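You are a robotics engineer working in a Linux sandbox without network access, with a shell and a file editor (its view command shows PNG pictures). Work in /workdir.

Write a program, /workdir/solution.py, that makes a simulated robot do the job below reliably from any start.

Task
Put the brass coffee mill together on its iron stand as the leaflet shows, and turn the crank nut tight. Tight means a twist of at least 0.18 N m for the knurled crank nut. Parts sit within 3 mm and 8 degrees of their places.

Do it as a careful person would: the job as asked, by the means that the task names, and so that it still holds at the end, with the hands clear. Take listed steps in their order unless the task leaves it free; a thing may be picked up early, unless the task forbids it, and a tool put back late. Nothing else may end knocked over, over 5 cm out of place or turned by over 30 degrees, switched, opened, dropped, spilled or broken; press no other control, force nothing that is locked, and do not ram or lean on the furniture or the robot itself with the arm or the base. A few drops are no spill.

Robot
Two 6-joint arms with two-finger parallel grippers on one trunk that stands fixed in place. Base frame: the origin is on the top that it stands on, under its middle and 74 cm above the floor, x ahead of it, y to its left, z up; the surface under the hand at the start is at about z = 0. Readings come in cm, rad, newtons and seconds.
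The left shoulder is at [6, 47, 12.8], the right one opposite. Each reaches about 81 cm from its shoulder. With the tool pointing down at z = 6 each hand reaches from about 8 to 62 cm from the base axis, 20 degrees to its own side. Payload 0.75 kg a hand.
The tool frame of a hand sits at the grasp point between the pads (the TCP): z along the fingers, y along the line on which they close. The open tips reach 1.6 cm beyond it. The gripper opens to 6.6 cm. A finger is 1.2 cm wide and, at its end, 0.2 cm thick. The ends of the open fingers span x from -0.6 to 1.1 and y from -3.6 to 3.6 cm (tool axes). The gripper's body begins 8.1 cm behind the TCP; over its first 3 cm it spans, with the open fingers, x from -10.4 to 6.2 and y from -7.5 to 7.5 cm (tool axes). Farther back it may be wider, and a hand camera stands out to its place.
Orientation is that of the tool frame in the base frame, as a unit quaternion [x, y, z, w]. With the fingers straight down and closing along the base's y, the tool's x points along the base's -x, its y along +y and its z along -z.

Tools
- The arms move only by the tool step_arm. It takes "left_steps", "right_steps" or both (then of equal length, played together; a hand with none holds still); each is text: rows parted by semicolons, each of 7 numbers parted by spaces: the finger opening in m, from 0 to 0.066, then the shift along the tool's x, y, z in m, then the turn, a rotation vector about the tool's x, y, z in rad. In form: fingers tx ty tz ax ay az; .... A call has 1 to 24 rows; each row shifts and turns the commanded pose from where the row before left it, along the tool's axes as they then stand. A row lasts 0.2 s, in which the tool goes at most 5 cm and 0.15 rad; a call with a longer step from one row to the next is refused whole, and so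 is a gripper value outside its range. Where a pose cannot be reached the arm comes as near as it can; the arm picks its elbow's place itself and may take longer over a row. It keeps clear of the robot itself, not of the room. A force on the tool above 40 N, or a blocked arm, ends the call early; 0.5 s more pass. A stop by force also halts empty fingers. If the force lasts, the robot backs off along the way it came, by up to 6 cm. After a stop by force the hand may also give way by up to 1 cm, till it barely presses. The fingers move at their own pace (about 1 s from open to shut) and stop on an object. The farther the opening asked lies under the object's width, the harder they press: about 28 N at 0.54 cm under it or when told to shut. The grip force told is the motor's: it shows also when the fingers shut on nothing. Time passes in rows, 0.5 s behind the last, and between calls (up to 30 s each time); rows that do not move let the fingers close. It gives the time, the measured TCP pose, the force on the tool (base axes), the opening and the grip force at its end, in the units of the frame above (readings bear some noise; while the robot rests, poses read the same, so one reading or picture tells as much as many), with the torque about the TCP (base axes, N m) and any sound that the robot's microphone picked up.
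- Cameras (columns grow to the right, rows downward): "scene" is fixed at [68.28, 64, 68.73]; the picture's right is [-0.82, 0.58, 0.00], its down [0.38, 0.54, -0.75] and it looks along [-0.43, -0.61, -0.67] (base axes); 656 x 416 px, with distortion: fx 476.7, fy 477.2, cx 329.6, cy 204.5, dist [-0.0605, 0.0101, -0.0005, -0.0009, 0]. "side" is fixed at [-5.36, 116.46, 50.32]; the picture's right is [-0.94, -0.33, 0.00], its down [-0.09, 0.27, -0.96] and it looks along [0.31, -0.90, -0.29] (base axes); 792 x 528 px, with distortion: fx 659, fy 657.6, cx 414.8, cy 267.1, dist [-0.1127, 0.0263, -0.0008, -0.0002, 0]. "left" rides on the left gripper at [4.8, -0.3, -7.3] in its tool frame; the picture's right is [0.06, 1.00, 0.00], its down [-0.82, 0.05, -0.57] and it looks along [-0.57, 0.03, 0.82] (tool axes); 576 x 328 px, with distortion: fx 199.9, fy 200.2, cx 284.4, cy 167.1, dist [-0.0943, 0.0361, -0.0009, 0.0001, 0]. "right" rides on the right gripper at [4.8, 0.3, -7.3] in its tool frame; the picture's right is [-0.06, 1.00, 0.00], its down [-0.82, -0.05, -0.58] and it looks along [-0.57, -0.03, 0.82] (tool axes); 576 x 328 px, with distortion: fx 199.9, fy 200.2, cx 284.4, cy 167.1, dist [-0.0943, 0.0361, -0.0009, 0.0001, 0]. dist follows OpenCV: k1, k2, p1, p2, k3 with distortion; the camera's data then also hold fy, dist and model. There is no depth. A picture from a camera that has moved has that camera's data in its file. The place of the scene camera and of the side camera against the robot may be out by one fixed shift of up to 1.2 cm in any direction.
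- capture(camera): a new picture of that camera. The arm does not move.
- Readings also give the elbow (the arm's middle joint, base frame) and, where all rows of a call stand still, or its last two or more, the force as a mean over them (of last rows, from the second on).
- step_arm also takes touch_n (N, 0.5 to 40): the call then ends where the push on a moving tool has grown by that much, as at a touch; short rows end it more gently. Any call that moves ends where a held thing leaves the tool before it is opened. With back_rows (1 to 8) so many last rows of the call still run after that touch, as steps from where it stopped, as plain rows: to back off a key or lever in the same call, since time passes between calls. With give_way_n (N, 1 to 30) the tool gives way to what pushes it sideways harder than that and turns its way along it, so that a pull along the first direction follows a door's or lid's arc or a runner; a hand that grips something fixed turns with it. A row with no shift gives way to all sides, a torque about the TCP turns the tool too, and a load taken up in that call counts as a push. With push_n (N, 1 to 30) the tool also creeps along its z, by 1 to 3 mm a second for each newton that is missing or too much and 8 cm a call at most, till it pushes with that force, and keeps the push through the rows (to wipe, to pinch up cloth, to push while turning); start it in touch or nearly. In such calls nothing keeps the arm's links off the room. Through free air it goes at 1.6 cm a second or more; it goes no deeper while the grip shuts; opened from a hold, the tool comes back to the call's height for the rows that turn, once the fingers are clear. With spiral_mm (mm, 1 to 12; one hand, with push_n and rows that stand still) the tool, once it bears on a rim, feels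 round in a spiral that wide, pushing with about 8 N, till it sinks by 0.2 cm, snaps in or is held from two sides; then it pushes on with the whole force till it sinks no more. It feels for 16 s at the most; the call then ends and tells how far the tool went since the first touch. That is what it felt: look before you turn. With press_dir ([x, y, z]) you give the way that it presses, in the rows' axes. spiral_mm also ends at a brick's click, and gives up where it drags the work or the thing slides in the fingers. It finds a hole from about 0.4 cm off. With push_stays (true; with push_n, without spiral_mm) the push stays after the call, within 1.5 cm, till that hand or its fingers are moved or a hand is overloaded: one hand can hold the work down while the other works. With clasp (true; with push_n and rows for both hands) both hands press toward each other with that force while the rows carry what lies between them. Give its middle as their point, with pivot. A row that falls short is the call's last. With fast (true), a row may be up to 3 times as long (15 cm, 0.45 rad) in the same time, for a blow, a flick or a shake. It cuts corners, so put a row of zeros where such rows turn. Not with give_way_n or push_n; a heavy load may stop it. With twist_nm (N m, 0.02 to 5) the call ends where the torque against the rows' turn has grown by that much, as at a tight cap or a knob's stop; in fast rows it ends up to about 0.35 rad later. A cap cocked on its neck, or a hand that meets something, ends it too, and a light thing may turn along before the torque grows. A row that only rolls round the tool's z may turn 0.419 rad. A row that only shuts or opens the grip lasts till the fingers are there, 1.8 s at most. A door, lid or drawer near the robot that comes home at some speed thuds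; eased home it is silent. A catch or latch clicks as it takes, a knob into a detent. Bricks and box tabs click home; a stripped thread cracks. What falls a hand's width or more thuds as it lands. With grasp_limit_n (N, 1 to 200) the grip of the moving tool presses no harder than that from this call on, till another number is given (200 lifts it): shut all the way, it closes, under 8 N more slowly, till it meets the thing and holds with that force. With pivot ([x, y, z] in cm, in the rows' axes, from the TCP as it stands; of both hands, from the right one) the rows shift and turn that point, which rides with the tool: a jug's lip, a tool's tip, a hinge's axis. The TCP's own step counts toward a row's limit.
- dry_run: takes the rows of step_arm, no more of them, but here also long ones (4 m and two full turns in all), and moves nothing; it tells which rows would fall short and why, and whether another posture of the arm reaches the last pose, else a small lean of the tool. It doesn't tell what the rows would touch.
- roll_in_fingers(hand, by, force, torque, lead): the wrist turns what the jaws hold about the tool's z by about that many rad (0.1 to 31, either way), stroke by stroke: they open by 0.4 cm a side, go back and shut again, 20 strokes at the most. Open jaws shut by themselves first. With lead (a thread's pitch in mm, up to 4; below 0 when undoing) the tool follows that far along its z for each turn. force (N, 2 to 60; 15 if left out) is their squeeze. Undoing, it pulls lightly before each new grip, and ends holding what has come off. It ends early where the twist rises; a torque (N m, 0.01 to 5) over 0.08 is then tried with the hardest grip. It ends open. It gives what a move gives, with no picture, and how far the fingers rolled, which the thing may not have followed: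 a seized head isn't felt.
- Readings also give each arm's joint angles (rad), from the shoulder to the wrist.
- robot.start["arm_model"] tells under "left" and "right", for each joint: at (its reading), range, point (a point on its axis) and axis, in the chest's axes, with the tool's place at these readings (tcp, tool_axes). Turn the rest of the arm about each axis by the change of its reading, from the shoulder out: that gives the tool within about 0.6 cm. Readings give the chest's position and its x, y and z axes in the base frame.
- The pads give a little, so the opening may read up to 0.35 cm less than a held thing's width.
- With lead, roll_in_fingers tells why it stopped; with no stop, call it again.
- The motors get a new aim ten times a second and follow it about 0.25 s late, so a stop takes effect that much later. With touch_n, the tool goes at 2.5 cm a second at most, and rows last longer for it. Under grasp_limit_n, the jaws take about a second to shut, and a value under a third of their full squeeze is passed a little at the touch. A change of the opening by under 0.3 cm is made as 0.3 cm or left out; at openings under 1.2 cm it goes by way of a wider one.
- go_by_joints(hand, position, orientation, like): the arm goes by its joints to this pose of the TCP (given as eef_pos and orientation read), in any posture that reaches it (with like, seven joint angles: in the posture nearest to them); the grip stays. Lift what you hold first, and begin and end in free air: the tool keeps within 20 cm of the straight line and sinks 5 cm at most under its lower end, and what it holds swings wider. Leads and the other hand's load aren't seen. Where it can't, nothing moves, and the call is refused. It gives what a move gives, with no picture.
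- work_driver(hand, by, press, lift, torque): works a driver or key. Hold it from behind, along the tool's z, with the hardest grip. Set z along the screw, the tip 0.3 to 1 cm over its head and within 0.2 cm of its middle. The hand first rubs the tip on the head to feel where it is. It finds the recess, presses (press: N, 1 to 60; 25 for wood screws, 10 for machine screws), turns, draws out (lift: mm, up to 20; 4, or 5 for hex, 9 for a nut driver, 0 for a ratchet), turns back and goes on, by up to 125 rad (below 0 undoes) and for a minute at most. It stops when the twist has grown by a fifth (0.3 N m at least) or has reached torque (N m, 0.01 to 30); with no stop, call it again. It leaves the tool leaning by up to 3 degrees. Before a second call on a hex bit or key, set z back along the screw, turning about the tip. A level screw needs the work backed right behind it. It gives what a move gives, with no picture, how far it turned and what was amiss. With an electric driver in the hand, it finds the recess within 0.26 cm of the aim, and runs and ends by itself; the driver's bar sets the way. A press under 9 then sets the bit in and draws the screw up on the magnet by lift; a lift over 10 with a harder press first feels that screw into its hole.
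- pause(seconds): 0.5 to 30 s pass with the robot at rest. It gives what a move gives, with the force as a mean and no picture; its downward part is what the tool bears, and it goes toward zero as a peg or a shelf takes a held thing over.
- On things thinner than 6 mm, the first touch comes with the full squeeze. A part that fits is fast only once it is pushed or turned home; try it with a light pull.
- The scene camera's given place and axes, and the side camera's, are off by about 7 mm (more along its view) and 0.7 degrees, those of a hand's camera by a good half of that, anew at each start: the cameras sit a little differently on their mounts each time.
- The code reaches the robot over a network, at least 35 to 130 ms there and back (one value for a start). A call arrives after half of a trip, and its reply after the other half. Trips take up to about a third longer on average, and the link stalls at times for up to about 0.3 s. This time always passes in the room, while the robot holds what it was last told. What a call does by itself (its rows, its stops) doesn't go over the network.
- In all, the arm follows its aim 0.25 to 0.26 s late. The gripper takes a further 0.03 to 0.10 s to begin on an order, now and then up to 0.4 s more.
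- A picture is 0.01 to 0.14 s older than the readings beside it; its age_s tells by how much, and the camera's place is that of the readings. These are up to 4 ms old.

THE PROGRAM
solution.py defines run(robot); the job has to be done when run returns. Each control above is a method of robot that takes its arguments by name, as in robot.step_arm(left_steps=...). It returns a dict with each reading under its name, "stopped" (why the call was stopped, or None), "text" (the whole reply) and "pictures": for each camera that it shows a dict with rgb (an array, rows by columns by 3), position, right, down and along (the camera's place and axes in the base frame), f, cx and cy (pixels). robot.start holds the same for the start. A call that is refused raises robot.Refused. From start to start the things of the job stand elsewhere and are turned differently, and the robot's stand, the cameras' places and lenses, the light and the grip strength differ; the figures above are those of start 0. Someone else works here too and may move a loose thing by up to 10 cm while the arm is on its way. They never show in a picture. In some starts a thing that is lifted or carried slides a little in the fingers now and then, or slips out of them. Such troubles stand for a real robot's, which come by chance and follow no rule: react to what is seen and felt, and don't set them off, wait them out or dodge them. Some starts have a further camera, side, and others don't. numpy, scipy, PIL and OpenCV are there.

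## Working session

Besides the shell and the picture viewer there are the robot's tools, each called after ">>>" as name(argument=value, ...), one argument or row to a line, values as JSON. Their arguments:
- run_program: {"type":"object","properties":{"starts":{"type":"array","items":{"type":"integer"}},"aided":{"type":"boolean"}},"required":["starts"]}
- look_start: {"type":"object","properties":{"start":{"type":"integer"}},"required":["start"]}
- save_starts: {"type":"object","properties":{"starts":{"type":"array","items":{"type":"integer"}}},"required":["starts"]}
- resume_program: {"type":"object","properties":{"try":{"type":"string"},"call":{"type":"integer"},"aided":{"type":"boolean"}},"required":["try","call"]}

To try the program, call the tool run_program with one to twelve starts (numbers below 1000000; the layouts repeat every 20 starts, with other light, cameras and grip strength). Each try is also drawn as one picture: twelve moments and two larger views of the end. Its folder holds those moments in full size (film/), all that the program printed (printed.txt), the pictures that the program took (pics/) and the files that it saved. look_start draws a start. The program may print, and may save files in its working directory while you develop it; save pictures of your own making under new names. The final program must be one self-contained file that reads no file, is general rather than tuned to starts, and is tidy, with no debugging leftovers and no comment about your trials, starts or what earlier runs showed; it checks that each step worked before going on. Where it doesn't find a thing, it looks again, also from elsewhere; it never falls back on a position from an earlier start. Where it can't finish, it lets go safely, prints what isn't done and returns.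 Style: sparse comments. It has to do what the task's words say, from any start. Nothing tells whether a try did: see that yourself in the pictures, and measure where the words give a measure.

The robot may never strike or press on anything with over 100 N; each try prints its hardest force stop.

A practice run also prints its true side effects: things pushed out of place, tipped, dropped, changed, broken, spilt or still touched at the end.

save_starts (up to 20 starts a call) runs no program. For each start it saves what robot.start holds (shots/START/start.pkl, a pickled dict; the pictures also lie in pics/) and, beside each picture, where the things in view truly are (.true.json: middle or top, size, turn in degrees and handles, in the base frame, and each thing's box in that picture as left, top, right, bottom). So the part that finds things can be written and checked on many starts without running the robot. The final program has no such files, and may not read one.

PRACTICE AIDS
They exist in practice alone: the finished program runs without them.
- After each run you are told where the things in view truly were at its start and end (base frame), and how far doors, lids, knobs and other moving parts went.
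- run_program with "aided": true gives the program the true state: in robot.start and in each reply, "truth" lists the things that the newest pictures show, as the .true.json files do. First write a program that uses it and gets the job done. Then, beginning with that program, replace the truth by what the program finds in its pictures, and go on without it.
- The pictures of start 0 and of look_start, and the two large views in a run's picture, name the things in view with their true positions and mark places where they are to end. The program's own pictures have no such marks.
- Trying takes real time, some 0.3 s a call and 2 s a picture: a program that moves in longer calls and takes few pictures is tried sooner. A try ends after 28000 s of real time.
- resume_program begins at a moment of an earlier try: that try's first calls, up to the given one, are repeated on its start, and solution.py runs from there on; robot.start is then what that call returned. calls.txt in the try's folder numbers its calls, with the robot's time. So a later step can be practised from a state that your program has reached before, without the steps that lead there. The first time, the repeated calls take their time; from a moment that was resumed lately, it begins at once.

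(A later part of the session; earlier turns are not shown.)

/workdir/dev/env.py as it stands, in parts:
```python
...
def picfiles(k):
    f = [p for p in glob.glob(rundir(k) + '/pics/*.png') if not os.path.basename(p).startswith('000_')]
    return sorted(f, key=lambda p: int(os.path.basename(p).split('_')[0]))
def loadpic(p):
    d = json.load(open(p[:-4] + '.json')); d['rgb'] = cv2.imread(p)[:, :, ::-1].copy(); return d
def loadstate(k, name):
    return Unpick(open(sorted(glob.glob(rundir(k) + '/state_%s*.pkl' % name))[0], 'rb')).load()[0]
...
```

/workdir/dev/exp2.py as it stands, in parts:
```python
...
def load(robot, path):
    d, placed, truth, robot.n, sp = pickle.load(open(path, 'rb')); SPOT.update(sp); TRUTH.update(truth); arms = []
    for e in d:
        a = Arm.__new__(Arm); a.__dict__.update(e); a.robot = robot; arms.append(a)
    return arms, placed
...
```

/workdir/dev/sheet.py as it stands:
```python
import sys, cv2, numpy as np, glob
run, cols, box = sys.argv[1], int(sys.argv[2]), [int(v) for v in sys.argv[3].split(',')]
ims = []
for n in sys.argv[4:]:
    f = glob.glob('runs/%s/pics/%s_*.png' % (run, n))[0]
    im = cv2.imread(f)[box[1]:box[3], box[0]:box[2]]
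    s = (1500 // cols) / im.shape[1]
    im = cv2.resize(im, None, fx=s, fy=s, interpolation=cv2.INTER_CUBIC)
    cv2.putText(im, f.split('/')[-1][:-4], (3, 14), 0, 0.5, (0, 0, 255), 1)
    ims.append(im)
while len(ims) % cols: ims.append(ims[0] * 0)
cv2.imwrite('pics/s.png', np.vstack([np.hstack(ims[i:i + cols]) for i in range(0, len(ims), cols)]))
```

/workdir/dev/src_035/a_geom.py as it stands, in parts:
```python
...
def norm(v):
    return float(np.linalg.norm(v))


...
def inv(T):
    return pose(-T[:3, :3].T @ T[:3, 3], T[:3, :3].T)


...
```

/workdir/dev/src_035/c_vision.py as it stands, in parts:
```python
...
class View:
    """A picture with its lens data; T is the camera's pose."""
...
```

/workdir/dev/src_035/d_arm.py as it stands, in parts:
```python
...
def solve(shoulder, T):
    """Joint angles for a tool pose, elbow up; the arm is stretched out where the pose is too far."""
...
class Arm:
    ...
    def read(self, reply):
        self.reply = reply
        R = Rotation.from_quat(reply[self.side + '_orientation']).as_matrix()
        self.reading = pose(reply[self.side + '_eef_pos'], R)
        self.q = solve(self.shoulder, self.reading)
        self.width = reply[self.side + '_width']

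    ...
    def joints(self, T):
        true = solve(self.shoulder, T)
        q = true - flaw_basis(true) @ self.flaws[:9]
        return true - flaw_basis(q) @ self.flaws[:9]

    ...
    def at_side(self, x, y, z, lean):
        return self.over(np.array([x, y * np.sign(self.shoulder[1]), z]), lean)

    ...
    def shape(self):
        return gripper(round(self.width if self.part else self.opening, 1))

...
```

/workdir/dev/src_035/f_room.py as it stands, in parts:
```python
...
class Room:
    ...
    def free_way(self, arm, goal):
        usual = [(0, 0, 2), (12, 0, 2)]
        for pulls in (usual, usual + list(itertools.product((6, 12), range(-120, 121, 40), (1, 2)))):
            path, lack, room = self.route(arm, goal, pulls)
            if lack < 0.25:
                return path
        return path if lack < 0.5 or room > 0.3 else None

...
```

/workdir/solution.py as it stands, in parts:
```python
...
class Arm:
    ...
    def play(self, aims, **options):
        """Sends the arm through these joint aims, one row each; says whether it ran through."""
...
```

View /workdir/pics/s.png

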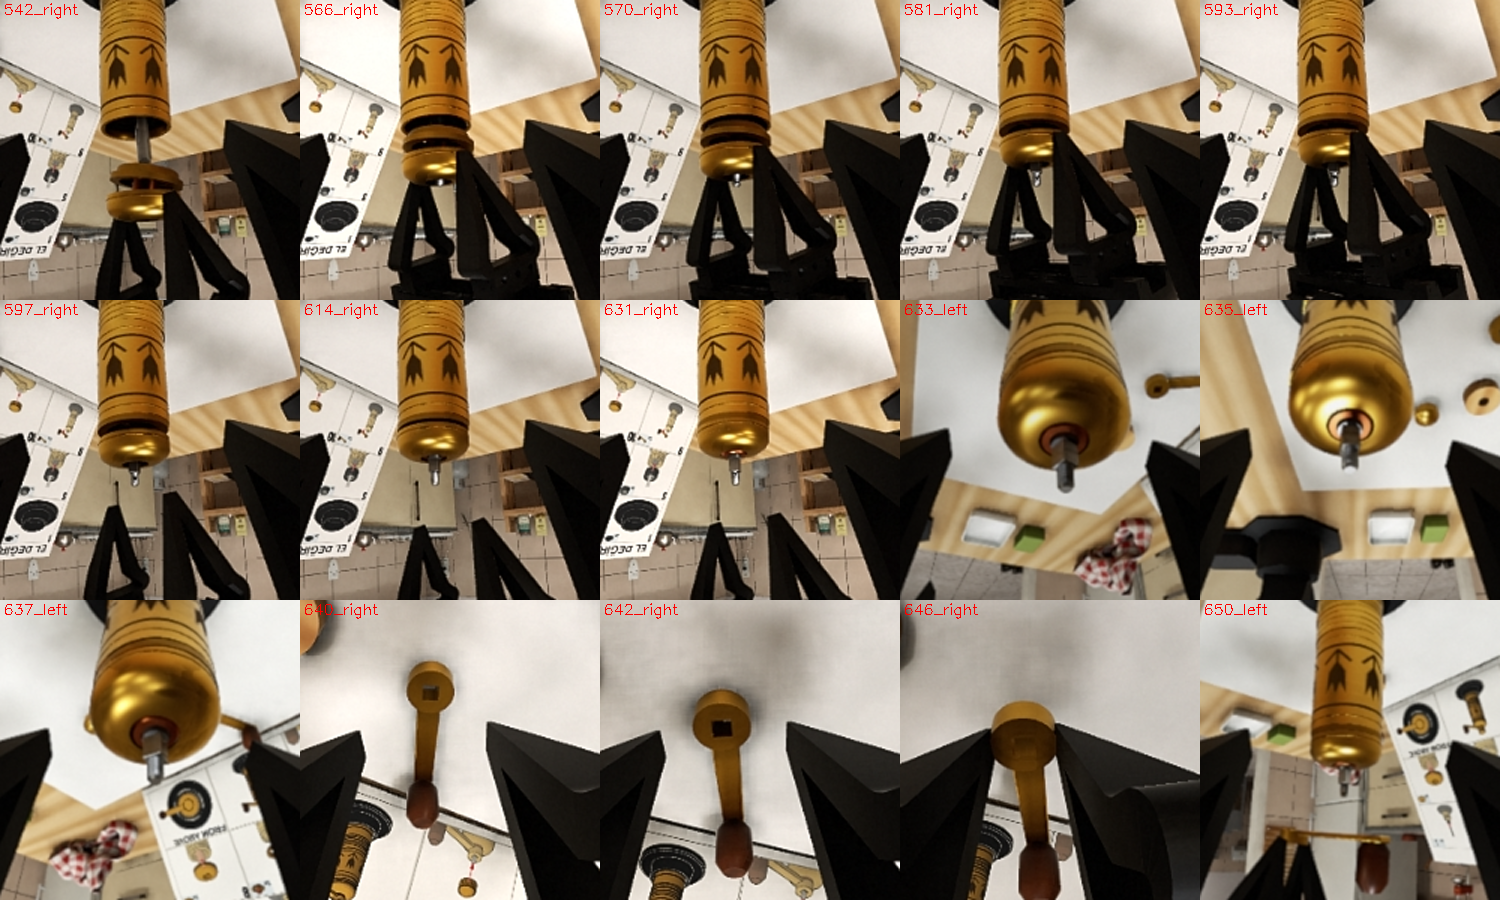

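```bash
cd /workdir && for r in runs/03[0-4]_*; do awk -v r=$r '/CHECKPOINT cover/{c=1} /CHECKPOINT crank/{c=0} c&&/(gauge cover bearing|push|lowered|released|Setback)/{a[n++]=$0} END{p=0; for(i=0;i<n;i++) if(a[i]~/push/)p=1; if(p){print r; for(i=0;i<n;i++) if (!(a[i]~/push/ && a[i-1]~/push/)) print a[i]}}' $r/printed.txt; done | cut -c1-130 | head -90
```

```text
runs/032_start2
[429] lowered to 17.77 of 17.80
[431] gauge cover bearing [-0.01 -0.07  0.61] t2.5 true [-0.   -0.13  0.55] t3/0 [[62, 62, 70], [71, 59, 73]] 
[438] gauge cover bearing [ 0.04 -0.03  0.5 ] t1.0 true [0.09 0.02 0.45] t1/0 [[63, 67, 70], [72, 60, 71]] 
[451] lowered to 16.81 of 15.40
[453] gauge cover bearing [ 0.   -0.01 -0.42] t2.1 true [ 0.08  0.1  -0.45] t2/0 [[62, 70, 72], [70, 66, 64]] 
[462] lowered to 16.62 of 15.40
[464] gauge cover bearing [ 0.02 -0.01 -0.59] t2.3 true [ 0.03  0.04 -0.65] t2/0 [[63, 64, 71], [69, 67, 63]] 
[468] gauge cover bearing [ 0.07 -0.    1.21] t2.1 true [0.12 0.11 1.15] t2/0 [[67, 64, 84], [68, 66, 65]] 
[487] push [ 0.31  0.39 -0.21] [1.1, 1.3, 24.5]
[492] gauge cover bearing [-0.04 -0.12  0.74] t6.9 true [-0.06 -0.09  0.76] t8/0 [[64, 56, 80], [67, 62, 66]] 
[501] push [ 0.67  0.6  -0.61] [2.2, 3.4, 31.8]
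[507] gauge cover bearing [ 0.    0.02 -0.1 ] t4.7 true [ 0.1  -0.07 -0.05] t0/0 [[65, 61, 75], [68, 55, 60]] 
runs/032_start9
Setback: the cover is not where it was
[559] lowered to 17.80 of 17.80
[561] gauge cover bearing [-0.22  0.15  0.55] t1.5 true [-0.2   0.19  0.45] t2/0 [[59, 54, 64], [68, 56, 65]] 
[566] gauge cover bearing [-0.02 -0.14  0.48] t0.7 true [-0.01 -0.1   0.45] t1/0 [[59, 54, 63], [68, 56, 69]] 
[576] lowered to 16.60 of 15.40
[578] gauge cover bearing [-0.03 -0.03 -0.66] t1.5 true [-0.01 -0.01 -0.65] t2/0 [[60, 48, 70], [67, 61, 65]] 
[588] lowered to 16.51 of 15.40
[590] gauge cover bearing [-0.02 -0.02 -0.65] t1.8 true [ 0.04  0.09 -0.65] t1/0 [[57, 45, 66], [66, 58, 66]] 
[594] gauge cover bearing [-0.03 -0.02  1.16] t1.9 true [0.02 0.09 1.15] t1/0 [[61, 54, 82], [67, 63, 68]] 
[606] push [ 0.15  0.24 -0.44] [2.2, 0.7, 23.7]
[612] gauge cover bearing [-0.13 -0.09  0.61] t3.5 true [-0.11 -0.05  0.65] t7/0 [[63, 55, 64], [65, 55, 65]] 
[621] push [ 0.44  0.54 -0.54] [1.1, 2.6, 30.1]
[627] gauge cover bearing [ 0.01  0.03 -0.15] t3.5 true [ 0.02 -0.04 -0.05] t0/0 [[64, 62, 71], [64, 43, 57]] 
runs/033_start13
Setback: the cover has fallen
[771] lowered to 17.70 of 17.80
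[773] gauge cover bearing [0.05 0.   0.49] t2.4 true [ 0.08 -0.03  0.45] t3/0 [[65, 65, 68], [70, 53, 73]] 
[784] lowered to 16.49 of 15.40
[786] gauge cover bearing [ 0.03 -0.1  -0.77] t3.4 true [ 0.08 -0.04 -0.75] t4/0 [[64, 51, 74], [71, 63, 71]] 
[796] lowered to 16.42 of 15.40
[798] gauge cover bearing [ 0.08  0.04 -0.74] t1.2 true [ 0.11  0.02 -0.75] t1/0 [[65, 64, 72], [70, 63, 67]] 
[802] gauge cover bearing [0.07 0.01 1.07] t1.3 true [ 0.12 -0.09  1.05] t1/0 [[67, 63, 81], [69, 63, 66]] 
[813] push [ 0.26  0.26 -0.45] [-0.5, 1.1, 22.7]
[819] gauge cover bearing [-0.03 -0.11  0.43] t5.5 true [-0.05 -0.07  0.45] t5/0 [[70, 68, 81], [69, 59, 61]] 
[829] push [ 0.58  0.7  -0.25] [2.2, 1.9, 32.4]
[835] gauge cover bearing [ 0.05  0.01 -0.14] t4.0 true [ 0.04 -0.05 -0.05] t0/0 [[68, 63, 75], [68, 54, 57]] 
runs/034_start31
[364] lowered to 17.74 of 17.80
[366] gauge cover bearing [0.   0.1  0.54] t1.5 true [0.01 0.08 0.45] t3/0 [[65, 58, 70], [68, 60, 61]] 
[383] lowered to 16.30 of 15.40
[385] gauge cover bearing [ 0.02 -0.01 -0.83] t3.7 true [ 0.01  0.05 -0.85] t5/0 [[67, 65, 66], [65, 61, 66]] 
[395] lowered to 16.28 of 15.40
[397] gauge cover bearing [-0.01 -0.03 -0.93] t2.7 true [-0.02 -0.03 -0.95] t4/0 [[66, 64, 61], [64, 60, 65]] 
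[401] gauge cover bearing [0.01 0.03 0.87] t3.0 true [-0.03  0.07  0.85] t3/0 [[66, 61, 81], [62, 60, 74]] 
[413] push [-0.    0.22 -0.76] [-0.1, 0.4, 22.0]
[419] gauge cover bearing [0.   0.06 0.05] t1.0 true [ 0.1   0.09 -0.05] t0/0 [[72, 72, 76], [64, 57, 60]] 
runs/034_start38
[420] lowered to 17.63 of 17.80
[422] gauge cover bearing [-0.05  0.    0.46] t2.7 true [-0.01  0.07  0.35] t3/0 [[55, 54, 65], [61, 46, 63]] 
[427] gauge cover bearing [-0.07  0.02  0.75] t0.7 true [-0.1   0.01  0.65] t1/0 [[56, 55, 66], [60, 45, 66]] 
[440] lowered to 16.58 of 15.40
[442] gauge cover bearing [-0.01 -0.07 -0.64] t1.6 true [ 0.08 -0.   -0.65] t2/0 [[59, 46, 68], [57, 48, 51]] 
[450] lowered to 16.12 of 15.40
[452] gauge cover bearing [ 0.04  0.08 -0.68] t1.0 true [ 0.02  0.01 -0.75] t1/0 [[57, 56, 68], [57, 51, 50]] 
[456] gauge cover bearing [-0.01 -0.03  1.05] t1.4 true [0.12 0.   1.05] t1/0 [[60, 50, 80], [57, 52, 62]] 
[468] push [ 0.16  0.45 -0.2 ] [0.7, 2.0, 25.1]
[473] gauge cover bearing [-0.07 -0.19  0.69] t4.1 true [0.01 0.04 0.85] t11/0 [[58, 46, 64], [57, 51, 56]] 
[484] push [ 0.28  0.51 -0.8 ] [0.1, 0.8, 28.6]
[490] gauge cover bearing [ 0.02  0.05 -0.11] t3.9 true [ 0.03  0.05 -0.05] t0/0 [[58, 53, 74], [56, 38, 48]] 
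```

```bash
cd /workdir && cat > dev/cov.py <<'EOF'
import pickle, glob, re, numpy as np
rows=[]
for d in sorted(glob.glob('runs/0[23]*_start*')):
    try: txt=open(d+'/printed.txt').read(); L=pickle.load(open(d+'/log.pkl','rb'))
    except Exception as e: continue
    g=[(int(m.group(1)),m.group(2)) for m in re.finditer(r'\[(\d+)\] gauge cover bearing \[(.*?)\]',txt)]
    if not g: continue
    byc={r['call']:r for r in L}
    out=[]
    for n,v in g:
        r=byc.get(n)
        if r and 'cover' in r['truth'] and 'bearing' in r['truth']:
            c,b=r['truth']['cover'],r['truth']['bearing']
            out.append((c['centre'][2]-b['centre'][2]-0.45,(c['yaw']-b['yaw'])%360,c['tilt']))
    if not out: continue
    low=[o for o in out if o[0]<1.7]
    if low: print(d[5:], ' '.join('%.1f/%.0f/t%.0f'%o for o in low))
EOF
python3 dev/cov.py
```

```text
022_start0 0.0/153/t2 0.0/153/t1
022_start14 0.9/262/t1 0.9/262/t2 0.9/262/t2 0.9/263/t1 0.9/262/t0 0.9/262/t1 0.9/262/t1 0.9/262/t2 0.9/262/t2 0.8/263/t0 0.9/263/t0 0.9/262/t2 0.9/262/t2 0.9/262/t0 0.7/262/t0 0.7/263/t0 0.7/262/t1 0.7/262/t1 0.7/262/t1 0.7/263/t2 0.7/262/t1 0.7/262/t0 0.7/262/t1 0.6/261/t1 0.7/262/t0 0.7/262/t1 0.7/262/t2 0.7/262/t3 0.7/262/t1 0.6/262/t1 0.6/262/t2 0.6/262/t2 0.6/260/t1 0.6/261/t1 0.4/260/t2 0.5/260/t2 0.4/260/t2 0.4/260/t1 0.4/260/t1
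022_start19 0.0/196/t0 -0.1/196/t0
022_start3 0.0/14/t1 0.0/13/t1
029_start14 0.9/262/t1 -0.1/263/t0
032_start1 0.0/264/t0 -0.1/264/t0
032_start10 0.0/21/t1 0.0/21/t0
032_start2 1.4/47/t2 1.2/47/t2 1.2/47/t2 0.7/48/t8 -0.1/48/t0
032_start4 0.0/288/t1 0.0/288/t0
032_start5 0.0/210/t1 0.0/210/t0
032_start7 0.0/67/t1 0.0/68/t0
032_start8 0.0/275/t1 0.0/275/t1
032_start9 1.2/349/t2 1.2/350/t1 1.2/350/t1 0.7/349/t7 -0.1/350/t0
033_start11 0.0/158/t2 -0.1/157/t0
033_start12 0.0/14/t1 0.0/14/t0
033_start13 1.1/302/t4 1.1/302/t1 1.1/302/t1 0.4/302/t5 -0.1/303/t0
033_start15 0.0/274/t1 0.0/274/t1
033_start16 0.0/142/t1 0.0/142/t0
033_start6 0.0/199/t1 0.0/199/t1
034_start20 0.2/156/t3 0.0/156/t0
034_start22 0.0/45/t2 -0.1/45/t1
034_start23 0.0/10/t2 -0.1/10/t0
034_start27 0.0/358/t0 0.0/358/t0
034_start30 0.0/13/t2 0.0/13/t1
034_start31 0.9/158/t5 0.9/157/t4 0.9/157/t3 -0.1/157/t0
034_start33 0.0/174/t0 0.0/173/t0
034_start34 0.0/31/t1 0.0/31/t0
034_start36 0.0/225/t1 -0.1/225/t0
034_start37 0.0/52/t0 -0.1/52/t0
034_start38 1.2/51/t2 1.1/51/t1 1.1/51/t1 0.9/50/t11 -0.1/50/t0
034_start39 0.2/180/t1 0.0/180/t1
```

```bash
cd /workdir && cat > dev/cov2.py <<'EOF'
import pickle, numpy as np
np.set_printoptions(suppress=True, precision=2, linewidth=200)
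for d, calls in (('032_start2',(468,492,507)),('032_start9',(594,612,627)),('033_start13',(802,819,835)),('034_start31',(401,419)),('034_start38',(456,473,490))):
    L={r['call']:r for r in pickle.load(open('runs/%s/log.pkl'%d,'rb'))}
    M=pickle.load(open('runs/%s/moves.pkl'%d,'rb'))
    P=[(i,m) for i,m in enumerate(M) if 'push_n' in m['opts']]
    print(d)
    for i,m in P:
        a=M[i-1]['tool']; b=m['tool']; out=a[:2,2]/np.linalg.norm(a[:2,2])
        tip=lambda T:T[:3,:3]@[0.7,0,1.6]+T[:3,3]
        d3=tip(b)-tip(a)
        print('  push',m['n'],m['side'],m['opts']['push_n'],'tip out %.2f side %.2f dz %.2f'%(d3[:2]@out,np.cross([*out,0],d3)[2],d3[2]),'dq',(m['q']-m['q0']),'lag',m['aims'][-1]-m['q'], m['force'])
    for c in calls:
        for k in (c-1,c):
            T=L[k]['fits'][2]['T']; print('   ',k,L[k]['cam'],'axis out %.1f side %.1f'%(np.degrees(T[:2,2]@out),np.degrees(np.cross([*out,0],T[:3,2])[2])),'true tilt',L[k]['truth']['cover']['tilt'])
EOF
python3 dev/cov2.py; grep -h "\] push" runs/0[23]*/printed.txt | wc -l; for r in runs/0[23]*; do awk -v r=$r '/CHECKPOINT/{c=$3} /\] push/{if(!p)print r, c; p=1; next} {p=0}' $r/printed.txt; done | sort | uniq -c
```

```text
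032_start2
  push 486 right 22 tip out 0.65 side 0.01 dz -0.22 dq [-0.   -0.04  0.08 -0.   -0.13 -0.  ] lag [ 0.    0.02 -0.07  0.    0.12  0.  ] [1.1, 1.3, 24.5]
  push 500 right 30 tip out 1.04 side -0.22 dz -0.62 dq [-0.   -0.03  0.08 -0.   -0.14 -0.  ] lag [-0.    0.03 -0.07 -0.    0.15  0.01] [2.2, 3.4, 31.8]
    467 right axis out -2.0 side 0.7 true tilt 2
    468 left axis out -2.1 side 1.2 true tilt 2
    491 right axis out 6.2 side 0.6 true tilt 8
    492 left axis out 7.6 side 0.0 true tilt 8
    506 right axis out 4.5 side -0.4 true tilt 0
    507 left axis out 1.2 side 6.4 true tilt 0
032_start9
  push 605 right 22 tip out 0.43 side 0.03 dz -0.45 dq [ 0.   -0.06  0.12 -0.   -0.15  0.  ] lag [ 0.    0.05 -0.12  0.    0.15 -0.01] [2.2, 0.7, 23.7]
  push 620 right 30 tip out 0.88 side -0.12 dz -0.55 dq [-0.   -0.06  0.13 -0.   -0.18 -0.01] lag [-0.01  0.04 -0.12 -0.    0.18 -0.  ] [1.1, 2.6, 30.1]
    593 right axis out -0.4 side 1.7 true tilt 1
    594 left axis out -0.5 side 2.7 true tilt 1
    611 right axis out -2.6 side 0.8 true tilt 7
    612 left axis out 5.6 side 0.5 true tilt 7
    626 right axis out 1.5 side 0.6 true tilt 0
    627 left axis out 0.8 side 6.5 true tilt 0
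033_start13
  push 812 right 22 tip out 0.48 side -0.05 dz -0.46 dq [-0.   -0.03  0.08 -0.   -0.11  0.  ] lag [-0.    0.04 -0.07 -0.    0.12 -0.  ] [-0.5, 1.1, 22.7]
  push 828 right 30 tip out 1.08 side -0.03 dz -0.27 dq [ 0.   -0.03  0.08 -0.   -0.14  0.  ] lag [ 0.01  0.03 -0.05  0.    0.13  0.  ] [2.2, 1.9, 32.4]
    801 right axis out -1.3 side 0.0 true tilt 1
    802 left axis out -1.4 side 1.0 true tilt 1
    818 right axis out 4.8 side 0.4 true tilt 5
    819 left axis out 5.7 side 0.4 true tilt 5
    834 right axis out 1.0 side 0.7 true tilt 0
    835 left axis out -0.1 side 6.1 true tilt 0
034_start31
  push 412 right 22 tip out 0.32 side 0.06 dz -0.77 dq [ 0.   -0.04  0.09 -0.   -0.11  0.01] lag [-0.01  0.02 -0.09  0.02  0.12 -0.01] [-0.1, 0.4, 22.0]
    400 right axis out 2.3 side -1.5 true tilt 3
    401 left axis out 3.6 side -1.0 true tilt 3
    418 right axis out 0.8 side 0.1 true tilt 0
    419 left axis out 0.9 side 0.7 true tilt 0
034_start38
  push 467 right 22 tip out 0.60 side 0.09 dz -0.21 dq [ 0.   -0.03  0.07 -0.   -0.11 -0.  ] lag [ 0.    0.05 -0.08  0.    0.12  0.  ] [0.7, 2.0, 25.1]
  push 483 right 30 tip out 0.76 side -0.04 dz -0.82 dq [ 0.   -0.05  0.12 -0.   -0.17  0.  ] lag [-0.    0.03 -0.1  -0.    0.17  0.01] [0.1, 0.8, 28.6]
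    455 right axis out -0.8 side 0.6 true tilt 1
    456 left axis out -1.1 side 2.7 true tilt 1
    472 right axis out -2.8 side 1.4 true tilt 11
    473 left axis out 7.4 side 2.4 true tilt 11
    489 right axis out 1.1 side 0.9 true tilt 0
    490 left axis out 1.2 side 6.8 true tilt 0
47
      1 runs/029_start14 
      2 runs/032_start1 barrel
      2 runs/032_start2 cover
      2 runs/032_start9 cover
      2 runs/033_start13 cover
      1 runs/034_start31 cover
      2 runs/034_start38 cover
```

```bash
cd /workdir && cat dev/env.py; cat runs/035_start107/pics/1095_right.json | head -c 900; echo; grep -h "\] offsets" runs/034_*/printed.txt | sed "s/'//g" | cut -c1-260
```

```text
import sys, glob, pickle, os
os.environ['OMP_NUM_THREADS']='1'
for f in sorted(glob.glob('/workdir/src/*.py'))+['/workdir/dev/devlib.py']: exec(compile(open(f).read(), f, 'exec'))
sys.path.insert(0,'/workdir/dev')
from sheet import sheet
def rundir(k): return sorted(glob.glob('/workdir/runs/%s*'%k), key=len)[0]
def loadlog(k): return pickle.load(open(rundir(k)+'/log.pkl','rb'))
class Fake:
    Refused = ValueError
    def __init__(s, start): s.start = start
def surveyset(k):
    d = rundir(k); start = pickle.load(open(d + '/start.pkl', 'rb')); L = loadlog(k)
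    arms = [Arm(Fake(start), s) for s in ('left', 'right')]; views = []
    for a in arms:
        a.find_mount([View(e['pic']) for e in L if e['cam'] == a.side])
    for e in L:
        a = arms[e['cam'] == 'right']; a.read(e['read'])
        v = View(e['pic']); v.arm, v.q, v.T = a, a.q.copy(), a.camera(a.q); v.mask_fingers(a.tool, a.width); views.append(v)
    return arms, views, L[-1]['truth']
import json
def picfiles(k):
    f = [p for p in glob.glob(rundir(k) + '/pics/*.png') if not os.path.basename(p).startswith('000_')]
    return sorted(f, key=lambda p: int(os.path.basename(p).split('_')[0]))
def loadpic(p):
    d = json.load(open(p[:-4] + '.json')); d['rgb'] = cv2.imread(p)[:, :, ::-1].copy(); return d
def loadstate(k, name):
    return Unpick(open(sorted(glob.glob(rundir(k) + '/state_%s*.pkl' % name))[0], 'rb')).load()[0]
def review(job, k, i, L=None, width=None):
    """the view of picture i of a run"""
    L = L or loadlog(k); e = L[i]; arm = job.arms[e['cam'] == 'right']; v = View(loadpic(picfiles(k)[i - len(L)]))
    q = solve(arm.shoulder, v.T @ inv(arm.given_mount)); v.arm, v.q, v.T = arm, q, e.get('T', arm.camera(q))
    if 'hidden' in e: v.hidden = np.unpackbits(e['hidden'])[:v.hidden.size].reshape(v.hidden.shape).astype(np.float32)
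    else: v.mask_fingers(arm.true_chain(q)[0], width or 6.6)
    return v
{"position": [19.6, -19.38, 18.88], "right": [-0.5754, 0.8177, 0.0166], "down": [0.2809, 0.1785, 0.943], "along": [0.7681, 0.5472, -0.3324], "f": 199.9, "cx": 284.4, "cy": 167.1, "fy": 200.2, "dist": [-0.0943, 0.0361, -0.0009, 0.0001, 0], "model": "radial", "age_s": 0.028}
[941] offsets {stand: [0.0, 0.0, 0.0], cup: [-0.1, -0.7, 1.5], housing: [-0.7, -1.7, 2.6], barrel: [-1.7, -1.2, 0.5], bearing: [-1.6, -1.7, 0.8], cover: [-1.8, -1.6, 1.2], nut: [-1.8, -1.3, 1.4]} | cup 0,-1 hou -1,-2 bar -2,-1 bea -2,-2 cov -2,-2 nut -2,-2
[965] offsets {stand: [0.0, 0.0, 0.0], cup: [0.3, -0.9, 1.5], housing: [-0.2, -2.9, -0.4], barrel: [-0.6, -1.1, 0.5], bearing: [-0.8, -1.6, 0.7], cover: [-0.9, -1.7, 1.2], nut: [-1.3, -1.6, 1.4]} | cup 0,-1 hou 0,-2 bar 0,-1 bea 0,-2 cov -1,-2 nut -1,-1
[985] offsets {stand: [0.0, 0.0, 0.0], cup: [0.3, -0.3, 0.6], housing: [0.2, -2.3, 1.0], barrel: [-0.6, -0.7, 0.6], bearing: [-0.8, -1.3, 0.9], cover: [-1.0, -1.3, 1.3], nut: [-1.4, -1.2, 1.5]} | cup 0,-1 hou 0,-2 bar 0,-1 bea 0,-1 cov -1,-1 nut -1,-1
[1004] offsets {stand: [0.0, 0.0, 0.0], cup: [0.3, -0.7, 1.2], housing: [0.0, -2.6, -0.3], barrel: [-0.6, -0.8, 0.6], bearing: [-0.7, -1.3, 0.7], cover: [-1.1, -1.3, 1.2], nut: [-1.3, -1.3, 1.5]} | cup 0,-1 hou 1,-2 bar 0,-1 bea 0,-1 cov -1,-1 nut -1,-1
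[806] offsets {stand: [0.0, 0.0, 0.0], cup: [0.1, -0.2, 1.2], housing: [-0.6, -0.2, 0.6], barrel: [-0.8, 1.2, 0.1], bearing: [-1.2, 1.2, 0.5], cover: [-1.4, 1.0, 1.1], nut: [-2.0, 1.0, 1.1]} | cup 0,0 hou 0,1 bar 0,2 bea -1,2 cov -1,2 nut -1,2
[834] offsets {stand: [0.0, 0.0, 0.0], cup: [0.3, -0.5, 1.6], housing: [0.2, -2.1, -0.4], barrel: [0.1, -0.4, 0.2], bearing: [-0.3, -0.6, 0.5], cover: [-0.8, -0.5, 1.1], nut: [-1.0, -0.7, 1.1]} | cup 1,0 hou 1,-1 bar 1,1 bea 0,0 cov 0,0 nut 0,0
[877] offsets {stand: [0.0, 0.0, 0.0], cup: [0.5, -0.8, 1.7], housing: [0.7, -1.4, 2.4], barrel: [-0.1, -1.2, 0.6], bearing: [-0.3, -1.6, 0.7], cover: [-0.6, -2.1, 1.1], nut: [-0.8, -2.0, 1.5]} | cup 1,-1 hou 1,-1 bar 1,-1 bea 1,-2 cov 0,-2 nut 1,-2
[895] offsets {stand: [0.0, 0.0, 0.0], cup: [0.2, -1.4, 0.6], housing: [0.6, -1.3, 2.2], barrel: [0.2, -0.8, 0.6], bearing: [0.2, -1.3, 0.8], cover: [-0.1, -1.7, 1.2], nut: [-0.3, -1.3, 1.5]} | cup 1,0 hou 1,-1 bar 1,-1 bea 1,-1 cov 1,-2 nut 1,-1
[914] offsets {stand: [0.0, 0.0, 0.0], cup: [0.2, -1.2, 0.4], housing: [0.6, -1.1, 2.5], barrel: [0.2, -0.5, 0.5], bearing: [0.2, -0.8, 0.7], cover: [-0.3, -1.2, 1.0], nut: [-0.4, -0.9, 1.4]} | cup 1,0 hou 1,-1 bar 1,0 bea 1,-1 cov 1,-1 nut 1,0
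[1014] offsets {stand: [0.0, 0.0, 0.0], cup: [0.2, -0.1, 1.0], housing: [0.3, -1.0, 2.5], barrel: [0.1, -0.4, 0.8], bearing: [-0.1, -0.6, 1.0], cover: [-0.4, -0.9, 1.5], nut: [-0.6, -0.4, 1.6]} | cup 0,-1 hou 0,-2 bar 0,-1 bea 0,-1 cov 0,-2 nut 0,-1
[830] offsets {stand: [0.0, 0.0, 0.0], cup: [0.1, -0.8, 1.8], housing: [-0.1, -1.4, 2.7], barrel: [-1.0, -0.5, 0.6], bearing: [-0.9, -1.1, 0.6], cover: [-1.3, -1.6, 1.2], nut: [-1.4, -0.8, 1.5]} | cup 0,-1 hou 0,-1 bar -1,-1 bea -1,-1 cov -1,-2 nut -1,-1
[853] offsets {stand: [0.0, 0.0, 0.0], cup: [0.2, -0.8, 1.5], housing: [-0.0, -1.2, 2.7], barrel: [-0.7, -0.5, 0.5], bearing: [-0.9, -1.0, 0.7], cover: [-1.4, -1.2, 1.1], nut: [-1.4, -0.7, 1.4]} | cup 0,-1 hou 0,-1 bar 0,0 bea -1,-1 cov -1,-2 nut -1,-1
[876] offsets {stand: [0.0, 0.0, 0.0], cup: [0.5, -0.6, 1.8], housing: [0.2, -1.2, 2.8], barrel: [-0.5, -0.4, 0.3], bearing: [-0.6, -0.9, 0.7], cover: [-1.0, -1.1, 1.8], nut: [-1.1, -0.5, 1.4]} | cup 1,-1 hou 0,-1 bar 0,0 bea 0,-1 cov -1,-1 nut -1,0
[873] offsets {stand: [0.0, 0.0, 0.0], cup: [0.5, -1.5, 0.7], housing: [0.4, -2.2, 1.6], barrel: [0.7, 0.4, 0.2], bearing: [1.0, -0.3, 0.5], cover: [0.8, -0.7, 0.7], nut: [0.5, -1.2, 1.2]} | cup 1,1 hou 0,1 bar 1,2 bea 1,1 cov 2,1 nut 1,1
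[872] offsets {stand: [0.0, 0.0, 0.0], cup: [0.3, -0.1, 0.9], housing: [0.3, -1.3, 2.8], barrel: [-1.4, -1.3, 0.4], bearing: [-1.2, -1.6, 0.4], cover: [-1.1, -1.9, 0.7], nut: [-1.5, -1.2, 1.0]} | cup 0,-1 hou 1,-2 bar -1,-2 bea -1,-2 cov 0,-3 nut -1,-2
[888] offsets {stand: [0.0, 0.0, 0.0], cup: [0.1, 0.1, 0.9], housing: [0.2, -1.2, 3.5], barrel: [-0.9, -1.1, 0.3], bearing: [-0.8, -1.1, 0.5], cover: [-0.6, -1.5, 0.8], nut: [-1.1, -0.7, 1.0]} | cup 0,-1 hou 1,-2 bar -1,-1 bea 0,-2 cov 0,-2 nut -1,-1
[912] offsets {stand: [0.0, 0.0, 0.0], cup: [0.4, -0.7, 1.3], housing: [0.3, -3.2, 0.3], barrel: [-0.6, -1.7, 0.2], bearing: [-0.6, -1.8, 0.5], cover: [-0.5, -2.3, 0.7], nut: [-0.9, -1.7, 1.0]} | cup 1,-1 hou 1,-2 bar 0,-1 bea 0,-2 cov 0,-2 nut 0,-1
[934] offsets {stand: [0.0, 0.0, 0.0], cup: [0.1, -0.2, 2.0], housing: [0.0, -0.7, 2.9], barrel: [-0.8, -0.3, 0.2], bearing: [-0.7, -0.4, 0.5], cover: [-0.7, -0.9, 0.8], nut: [-1.1, -0.3, 1.1]} | cup 0,0 hou 0,-1 bar -1,0 bea 0,0 cov 0,-1 nut -1,0
[774] offsets {stand: [0.0, 0.0, 0.0], cup: [0.3, 0.7, 0.5], housing: [0.9, 0.9, -2.4], barrel: [0.3, 0.7, -0.2], bearing: [0.3, 0.5, 0.1], cover: [0.4, 0.5, 0.7], nut: [-0.2, 1.2, 0.6]} | cup 0,-1 hou 1,-1 bar 0,0 bea 1,0 cov 0,0 nut 0,1
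[805] offsets {stand: [0.0, 0.0, 0.0], cup: [-0.2, 0.0, 1.5], housing: [-0.3, -0.3, 3.4], barrel: [-1.0, -0.5, 0.3], bearing: [-1.4, -0.7, 0.5], cover: [-1.4, -0.9, 0.9], nut: [-1.8, -0.3, 1.1]} | cup 0,-1 hou 0,-2 bar -1,-1 bea -1,-2 cov -1,-2 nut -1,-1
[826] offsets {stand: [0.0, 0.0, 0.0], cup: [-0.1, -0.4, 1.9], housing: [-0.1, -0.4, 3.4], barrel: [-0.3, -0.6, 0.1], bearing: [-0.5, -0.5, 0.3], cover: [-0.6, -1.0, 0.8], nut: [-0.9, -1.1, 1.0]} | cup 0,-1 hou 0,-2 bar 0,-1 bea 0,-1 cov 0,-2 nut 0,-1
[920] offsets {stand: [0.0, 0.0, 0.0], cup: [0.3, 0.5, 1.9], housing: [0.4, -0.0, 1.0], barrel: [-0.2, 1.2, 0.1], bearing: [-0.3, 1.0, 0.4], cover: [-0.1, 1.0, 0.7], nut: [-0.7, 0.4, 0.8]} | cup 1,0 hou 1,1 bar 1,2 bea 1,1 cov 1,2 nut 1,1
[836] offsets {stand: [0.0, 0.0, 0.0], cup: [0.0, -0.5, 0.6], housing: [-0.6, -1.5, 2.2], barrel: [-1.4, -1.3, 0.9], bearing: [-1.7, -2.0, 1.1], cover: [-1.7, -1.9, 1.6], nut: [-2.4, -2.3, 1.9]} | cup 0,-1 hou 0,-2 bar -1,-1 bea -2,-3 cov -1,-2 nut -2,-3
[858] offsets {stand: [0.0, 0.0, 0.0], cup: [0.2, -0.5, 0.5], housing: [-0.5, -1.6, 2.5], barrel: [-1.4, -1.4, 1.0], bearing: [-1.1, -1.3, 1.1], cover: [-0.7, -0.9, 1.3], nut: [-1.4, -1.6, 1.9]} | cup 0,-1 hou 0,-2 bar -1,-1 bea 0,-1 cov 0,-1 nut -1,-1
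[875] offsets {stand: [0.0, 0.0, 0.0], cup: [0.3, -0.8, 1.0], housing: [-0.5, -1.6, 2.2], barrel: [-1.4, -1.5, 1.0], bearing: [-1.1, -1.1, 1.1], cover: [-0.8, -0.5, 1.6], nut: [-1.6, -1.3, 2.0]} | cup 0,-1 hou 0,-2 bar -1,-1 bea 0,-1 cov 0,0 nut -1,-1
[876] offsets {stand: [0.0, 0.0, 0.0], cup: [0.2, 0.0, 2.2], housing: [0.1, 0.6, 3.1], barrel: [-0.0, 0.3, 0.1], bearing: [-0.2, -0.4, 0.3], cover: [-0.4, -1.2, 0.7], nut: [-0.8, -1.5, 0.9]} | cup 1,0 hou 1,0 bar 1,0 bea 0,-1 cov 1,-1 nut 0,-1
[895] offsets {stand: [0.0, 0.0, 0.0], cup: [0.3, -0.1, 2.2], housing: [0.1, 0.2, 3.7], barrel: [-0.1, 0.1, 0.2], bearing: [-0.1, -0.5, 0.5], cover: [-0.4, -1.3, 0.8], nut: [-0.9, -0.5, 0.9]} | cup 1,0 hou 1,0 bar 1,0 bea 0,0 cov 1,-1 nut 0,0
```

```bash
cd /workdir && mv dev/sheet.py dev/crops.py && grep -h "sheet(" dev/*.py | head -3 | cut -c1-200; grep -l "stopped on its way" runs/*/printed.txt; cat > dev/sheet.py <<'EOF'
import cv2, numpy as np
def sheet(ims, cols=4, name='/workdir/pics/s.png', width=1500):
    w = width // cols; h = int(ims[0].shape[0] * w / ims[0].shape[1])
    ims = [cv2.resize(np.uint8(im), (w, h), interpolation=cv2.INTER_CUBIC) for im in ims]
    while len(ims) % cols: ims.append(ims[0] * 0)
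    cv2.imwrite(name, np.vstack([np.hstack(ims[i:i + cols]) for i in range(0, len(ims), cols)])[:, :, ::-1])
EOF
cat > /tmp/p.py <<'EOF'
exec(open('/workdir/dev/env.py').read())
job = loadstate('034_start27', 'end'); room = job.room
for f in picfiles('035_start107')[-4:]:
    v = View(loadpic(f)); arm = room.arms['right' in f]
    q = solve(arm.shoulder, v.T @ inv(arm.given_mount)); print(f[-16:], q); arm.q = q
for arm in room.arms:
    arm.opening = 6.6
    goal = arm.joints(arm.at_side(20, 36, 26, 0)); p = room.free_way(arm, goal); print(arm.side, len(p)); print(np.array(p)); arm.q = goal
import glob
big = []
for d in glob.glob('runs/03[2-4]_*'):
    M = pickle.load(open(d + '/moves.pkl', 'rb'))
    for a, b in zip(M, M[1:]):
        if len(b['aims']) > 5 and not b['opts'] and not b['stopped']:
            big.append((np.abs((b['aims'][-1] - b['q']) - (b['aim0'] - b['q0'])), d[5:], b['n'], b['side'], b['aim0'] - b['q0'], b['aims'][-1] - b['q']))
big.sort(key=lambda e: -e[0].max())
print(len(big))
for e in big[:14]: print(*e)
EOF
python3 /tmp/p.py
```

```text
    sheet(ims,4,'/workdir/pics/s.png')
sheet([cv2.resize(i, None, fx=f, fy=f, interpolation=cv2.INTER_AREA) for i in ims], cols, '/workdir/pics/s.png', labs)
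sheet(ims[:20],5,'pics/a0.png',lab); sheet(ims[20:],5,'pics/a1.png',lab[20:])
runs/030_start0/printed.txt
runs/035_start107/printed.txt
s/1068_right.png [ 0.95  0.48  0.96 -0.02  1.74  0.96]
s/1079_right.png [ 0.95  0.47  0.96 -0.03  1.73  1.1 ]
cs/1094_left.png [-1.24  0.17  1.71  0.29  0.69 -0.69]
s/1095_right.png [ 1.17 -0.2   2.16 -0.48  0.69  0.8 ]
left 16
[[-1.2   0.12  1.72  0.27  0.76 -0.65]
 [-1.17  0.08  1.74  0.24  0.82 -0.61]
 [-1.13  0.03  1.76  0.22  0.88 -0.57]
 [-1.09 -0.02  1.78  0.2   0.95 -0.53]
 [-1.06 -0.07  1.8   0.18  1.01 -0.5 ]
 [-1.02 -0.12  1.82  0.15  1.07 -0.46]
 [-0.98 -0.16  1.84  0.13  1.14 -0.42]
 [-0.95 -0.21  1.86  0.11  1.2  -0.38]
 [-0.91 -0.26  1.87  0.08  1.26 -0.34]
 [-0.88 -0.31  1.89  0.06  1.33 -0.3 ]
 [-0.84 -0.36  1.91  0.04  1.39 -0.26]
 [-0.8  -0.4   1.93  0.01  1.45 -0.22]
 [-0.77 -0.45  1.95 -0.01  1.52 -0.18]
 [-0.73 -0.5   1.97 -0.03  1.58 -0.14]
 [-0.69 -0.55  1.99 -0.05  1.64 -0.1 ]
 [-0.66 -0.6   2.   -0.08  1.7  -0.06]]
right 11
[[ 1.12 -0.23  2.15 -0.44  0.78  0.73]
 [ 1.08 -0.27  2.13 -0.4   0.88  0.66]
 [ 1.03 -0.3   2.12 -0.36  0.98  0.59]
 [ 0.99 -0.34  2.1  -0.32  1.07  0.52]
 [ 0.94 -0.38  2.09 -0.27  1.17  0.45]
 [ 0.89 -0.41  2.08 -0.23  1.27  0.38]
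 [ 0.85 -0.45  2.06 -0.19  1.36  0.31]
 [ 0.8  -0.49  2.05 -0.15  1.46  0.24]
 [ 0.76 -0.52  2.03 -0.11  1.56  0.17]
 [ 0.71 -0.56  2.02 -0.06  1.65  0.1 ]
 [ 0.67 -0.59  2.   -0.02  1.75  0.03]]
1574
[0.   0.03 0.06 0.   0.04 0.  ] 032_start7 557 right [-0.  0. -0.  0.  0. -0.] [ 0.   -0.03  0.06  0.   -0.04 -0.  ]
[0.01 0.01 0.05 0.01 0.02 0.01] 033_start6 583 right [-0.01 -0.01 -0.02  0.    0.02 -0.  ] [ 0.   -0.01  0.04  0.01 -0.01 -0.01]
[0.01 0.05 0.01 0.   0.01 0.  ] 034_start37 131 left [ 0.   -0.04  0.01 -0.   -0.02 -0.  ] [-0.    0.01  0.   -0.   -0.01 -0.  ]
[0.02 0.   0.01 0.04 0.02 0.05] 033_start16 650 left [-0.01  0.01 -0.01  0.01  0.01 -0.02] [ 0.01  0.01 -0.02 -0.04 -0.01  0.03]
[0.01 0.03 0.05 0.01 0.03 0.  ] 032_start1 1008 left [ 0.   -0.01  0.02 -0.01 -0.02  0.02] [ 0.01  0.02 -0.03  0.    0.02  0.02]
[0.01 0.02 0.   0.05 0.01 0.04] 034_start31 330 right [-0.01 -0.01 -0.01  0.05 -0.   -0.04] [-0.    0.01 -0.01  0.01  0.    0.  ]
[0.02 0.03 0.04 0.   0.03 0.  ] 033_start11 616 left [-0.   -0.04  0.05 -0.   -0.03 -0.  ] [ 0.01 -0.01  0.01 -0.    0.    0.  ]
[0.01 0.01 0.   0.03 0.01 0.04] 034_start39 876 left [ 0.01 -0.01  0.01 -0.03 -0.01  0.05] [ 0.   -0.02  0.01 -0.   -0.01  0.01]
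[0.01 0.   0.02 0.04 0.02 0.03] 034_start31 606 right [ 0.02  0.   -0.02 -0.02  0.02  0.01] [ 0.01  0.   -0.    0.02  0.   -0.02]
[0.01 0.   0.03 0.04 0.03 0.04] 034_start31 649 right [ 0.02  0.01 -0.03 -0.02  0.03  0.02] [ 0.01  0.01 -0.    0.02  0.   -0.02]
[0.01 0.   0.04 0.04 0.01 0.04] 033_start16 142 right [ 0.   -0.01 -0.01 -0.01 -0.01  0.01] [-0.   -0.01  0.03  0.04 -0.01 -0.03]
[0.04 0.01 0.02 0.   0.   0.04] 033_start11 28 left [-0.03 -0.    0.01 -0.    0.   -0.03] [ 0.01  0.01 -0.02 -0.    0.    0.02]
[0.   0.01 0.04 0.01 0.03 0.01] 033_start12 181 right [-0.   -0.01 -0.02  0.    0.01 -0.01] [ 0.   -0.01  0.02  0.01 -0.02  0.  ]
[0.01 0.04 0.02 0.02 0.03 0.03] 033_start6 29 right [-0.01 -0.03  0.01  0.01 -0.01 -0.01] [ 0.01  0.01 -0.01 -0.01  0.02  0.02]
```

```bash
cd /workdir && cat > dev/x8.py <<'EOF'


def run(robot):
    np.set_printoptions(suppress=True, precision=3, linewidth=200)
    r = robot.pause(seconds=1)
    pics = {s: robot.capture(camera=s)['pictures'][s] for s in ('left', 'right')}
    for s in ('left', 'right'):
        print(s, r[s + '_eef_pos'], r[s + '_contact_force'], r[s + '_wrist_torque'], r[s + '_joint angles'], r[s + '_elbow'])
    robot.capture(camera='scene')
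    import pickle
    start = pickle.load(open('/workdir/shots/7/start.pkl', 'rb'))
    class R: pass
    fake = R(); fake.start = dict(start, **{k: v for k, v in r.items() if k.startswith(('left', 'right'))}); fake.start['pictures'] = pics
    fake.step_arm = robot.step_arm
    arms = [Arm(fake, 'left'), Arm(fake, 'right')]
    arms[0].other, arms[1].other = arms[1], arms[0]
    for arm in arms:
        goal = arm.joints(arm.at_side(20, 36, 26, 0))
        print(arm.side, 'from', arm.q)
        arm.play(np.linspace(arm.q, goal, 12)[1:])
        print('miss', arm.q - goal, arm.reply['stopped'], arm.reply[arm.side + '_contact_force'], arm.reply[arm.side + '_joint angles'])
        arm.play([arm.aim] * 3)
        print('miss', arm.q - goal)
EOF
ls shots | head -30 | tr '\n' ' '; cat dev/final_035.py dev/x8.py > solution.py; python3 -m py_compile solution.py
```

```text
0 1 10 11 12 13 14 15 16 17 18 19 2 3 4 5 6 7 8 9 
```

>>> resume_program(
  try="runs/035_start107",
  call=1040,
  aided=true,
)

```text
start 107: the program ran to its end; ended at 1046 s after 8 calls; force stops 0; side effects: none; picture: runs/036_start107/film.png
truly, at the start (base frame, cm): iron mill stand middle [34.0, -8.0, 3.0], turned -90.0 degrees; brass grounds cup middle [34.5, 21.9, 3.6], turned -81.0 degrees; brass burr housing middle [29.0, 15.0, 2.5], turned -90.0 degrees; steel burr spindle middle [44.0, -21.0, 8.4], turned -90.0 degrees; steel ring burr middle [24.2, -13.3, 2.4], turned -9.0 degrees; engraved hopper barrel middle [42.4, 12.1, 4.7], turned 176.0 degrees; spoked spindle bearing middle [44.1, 20.3, 2.6], turned -73.0 degrees; domed mill cover middle [32.8, -24.2, 2.1], turned -83.0 degrees; brass mill crank middle [43.7, -11.4, 2.9], turned 89.0 degrees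; knurled crank nut middle [38.5, 1.2, 2.1], turned -104.0 degrees; white prep board middle [37.0, -8.0, 1.3], turned -90.0 degrees; coffee mill leaflet middle [63.3, -8.4, 13.3], turned -90.0 degrees; oblong dish middle [36.0, -51.0, 1.0], turned -90.0 degrees; olive soap middle [44.0, -51.0, 1.4], turned -90.0 degrees
truly, at the end (base frame, cm): iron mill stand middle [34.0, -8.0, 3.0], turned -90.0 degrees; brass grounds cup middle [34.1, -8.1, 5.0], turned -96.0 degrees; brass burr housing middle [34.1, -8.1, 7.9], turned -108.0 degrees; steel burr spindle middle [34.0, -8.1, 13.6], turned 62.0 degrees; steel ring burr middle [34.2, -8.1, 9.4], turned -52.0 degrees; engraved hopper barrel middle [34.1, -8.1, 12.7], turned -169.0 degrees; spoked spindle bearing middle [34.1, -8.2, 17.0], turned -172.0 degrees; domed mill cover middle [34.1, -8.1, 17.6], turned -101.0 degrees; brass mill crank middle [30.6, -7.2, 20.2], turned 164.0 degrees; knurled crank nut middle [34.0, -8.2, 20.5], turned -121.0 degrees; oblong dish middle [36.0, -51.0, 1.0], turned -90.0 degrees; olive soap middle [44.0, -51.0, 1.4], turned -90.0 degrees; white prep board middle [37.0, -8.0, 1.3], turned -90.0 degrees
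left [25.96, 0.49, 15.87] [0.4, -0.8, 2.9] [0.14, 0.04, -0.02] [1.237, 0.171, 0.0, 1.71, -0.291, 0.693, 0.693] [9.6, 36.62, 41.31]
right [26.15, -14.64, 15.64] [2.1, 4.5, -0.5] [-0.01, 0.06, -0.13] [1.168, -0.197, 0.0, 2.161, -0.482, 0.686, 0.798] [5.99, -47.0, 43.4]
left from [-1.238  0.171  1.711  0.292  0.691 -0.693]
miss [ 0.032  0.006  0.006 -0.014 -0.017  0.028] None [2.2, -3.3, 3.1] [0.635, -0.585, 0.0, 2.002, 0.012, 1.721, -0.03]
miss [ 0.034  0.007  0.006 -0.015 -0.014  0.032]
right from [ 1.168 -0.199  2.164 -0.48   0.685  0.798]
miss [-0.013 -0.011  0.023  0.006 -0.012 -0.024] None [-0.3, 0.8, -3.2] [0.653, -0.602, 0.0, 2.018, 0.007, 1.726, -0.026]
miss [-0.014 -0.012  0.02   0.009 -0.006 -0.026]
```

```bash
cd /workdir && ls runs | tail -3 && diff <(cat src/*.py | grep -v '# DEV$') dev/final_035.py | head; cat > solution.py <<'EOF'
def run(robot):
    r = robot.start
    for s in ('left', 'right'):
        print(s, r[s + '_eef_pos'], r[s + '_contact_force'], r[s + '_wrist_torque'], r[s + '_joint angles'], r[s + '_elbow'])
    print(r.get('stopped'), r.get('text'))
    r = robot.pause(seconds=1)
    for s in ('left', 'right'):
        print(s, r[s + '_eef_pos'], r[s + '_contact_force'], r[s + '_wrist_torque'], r[s + '_joint angles'], r[s + '_elbow'])
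EOF
```

```text
035_start108
035_start109
036_start107
```

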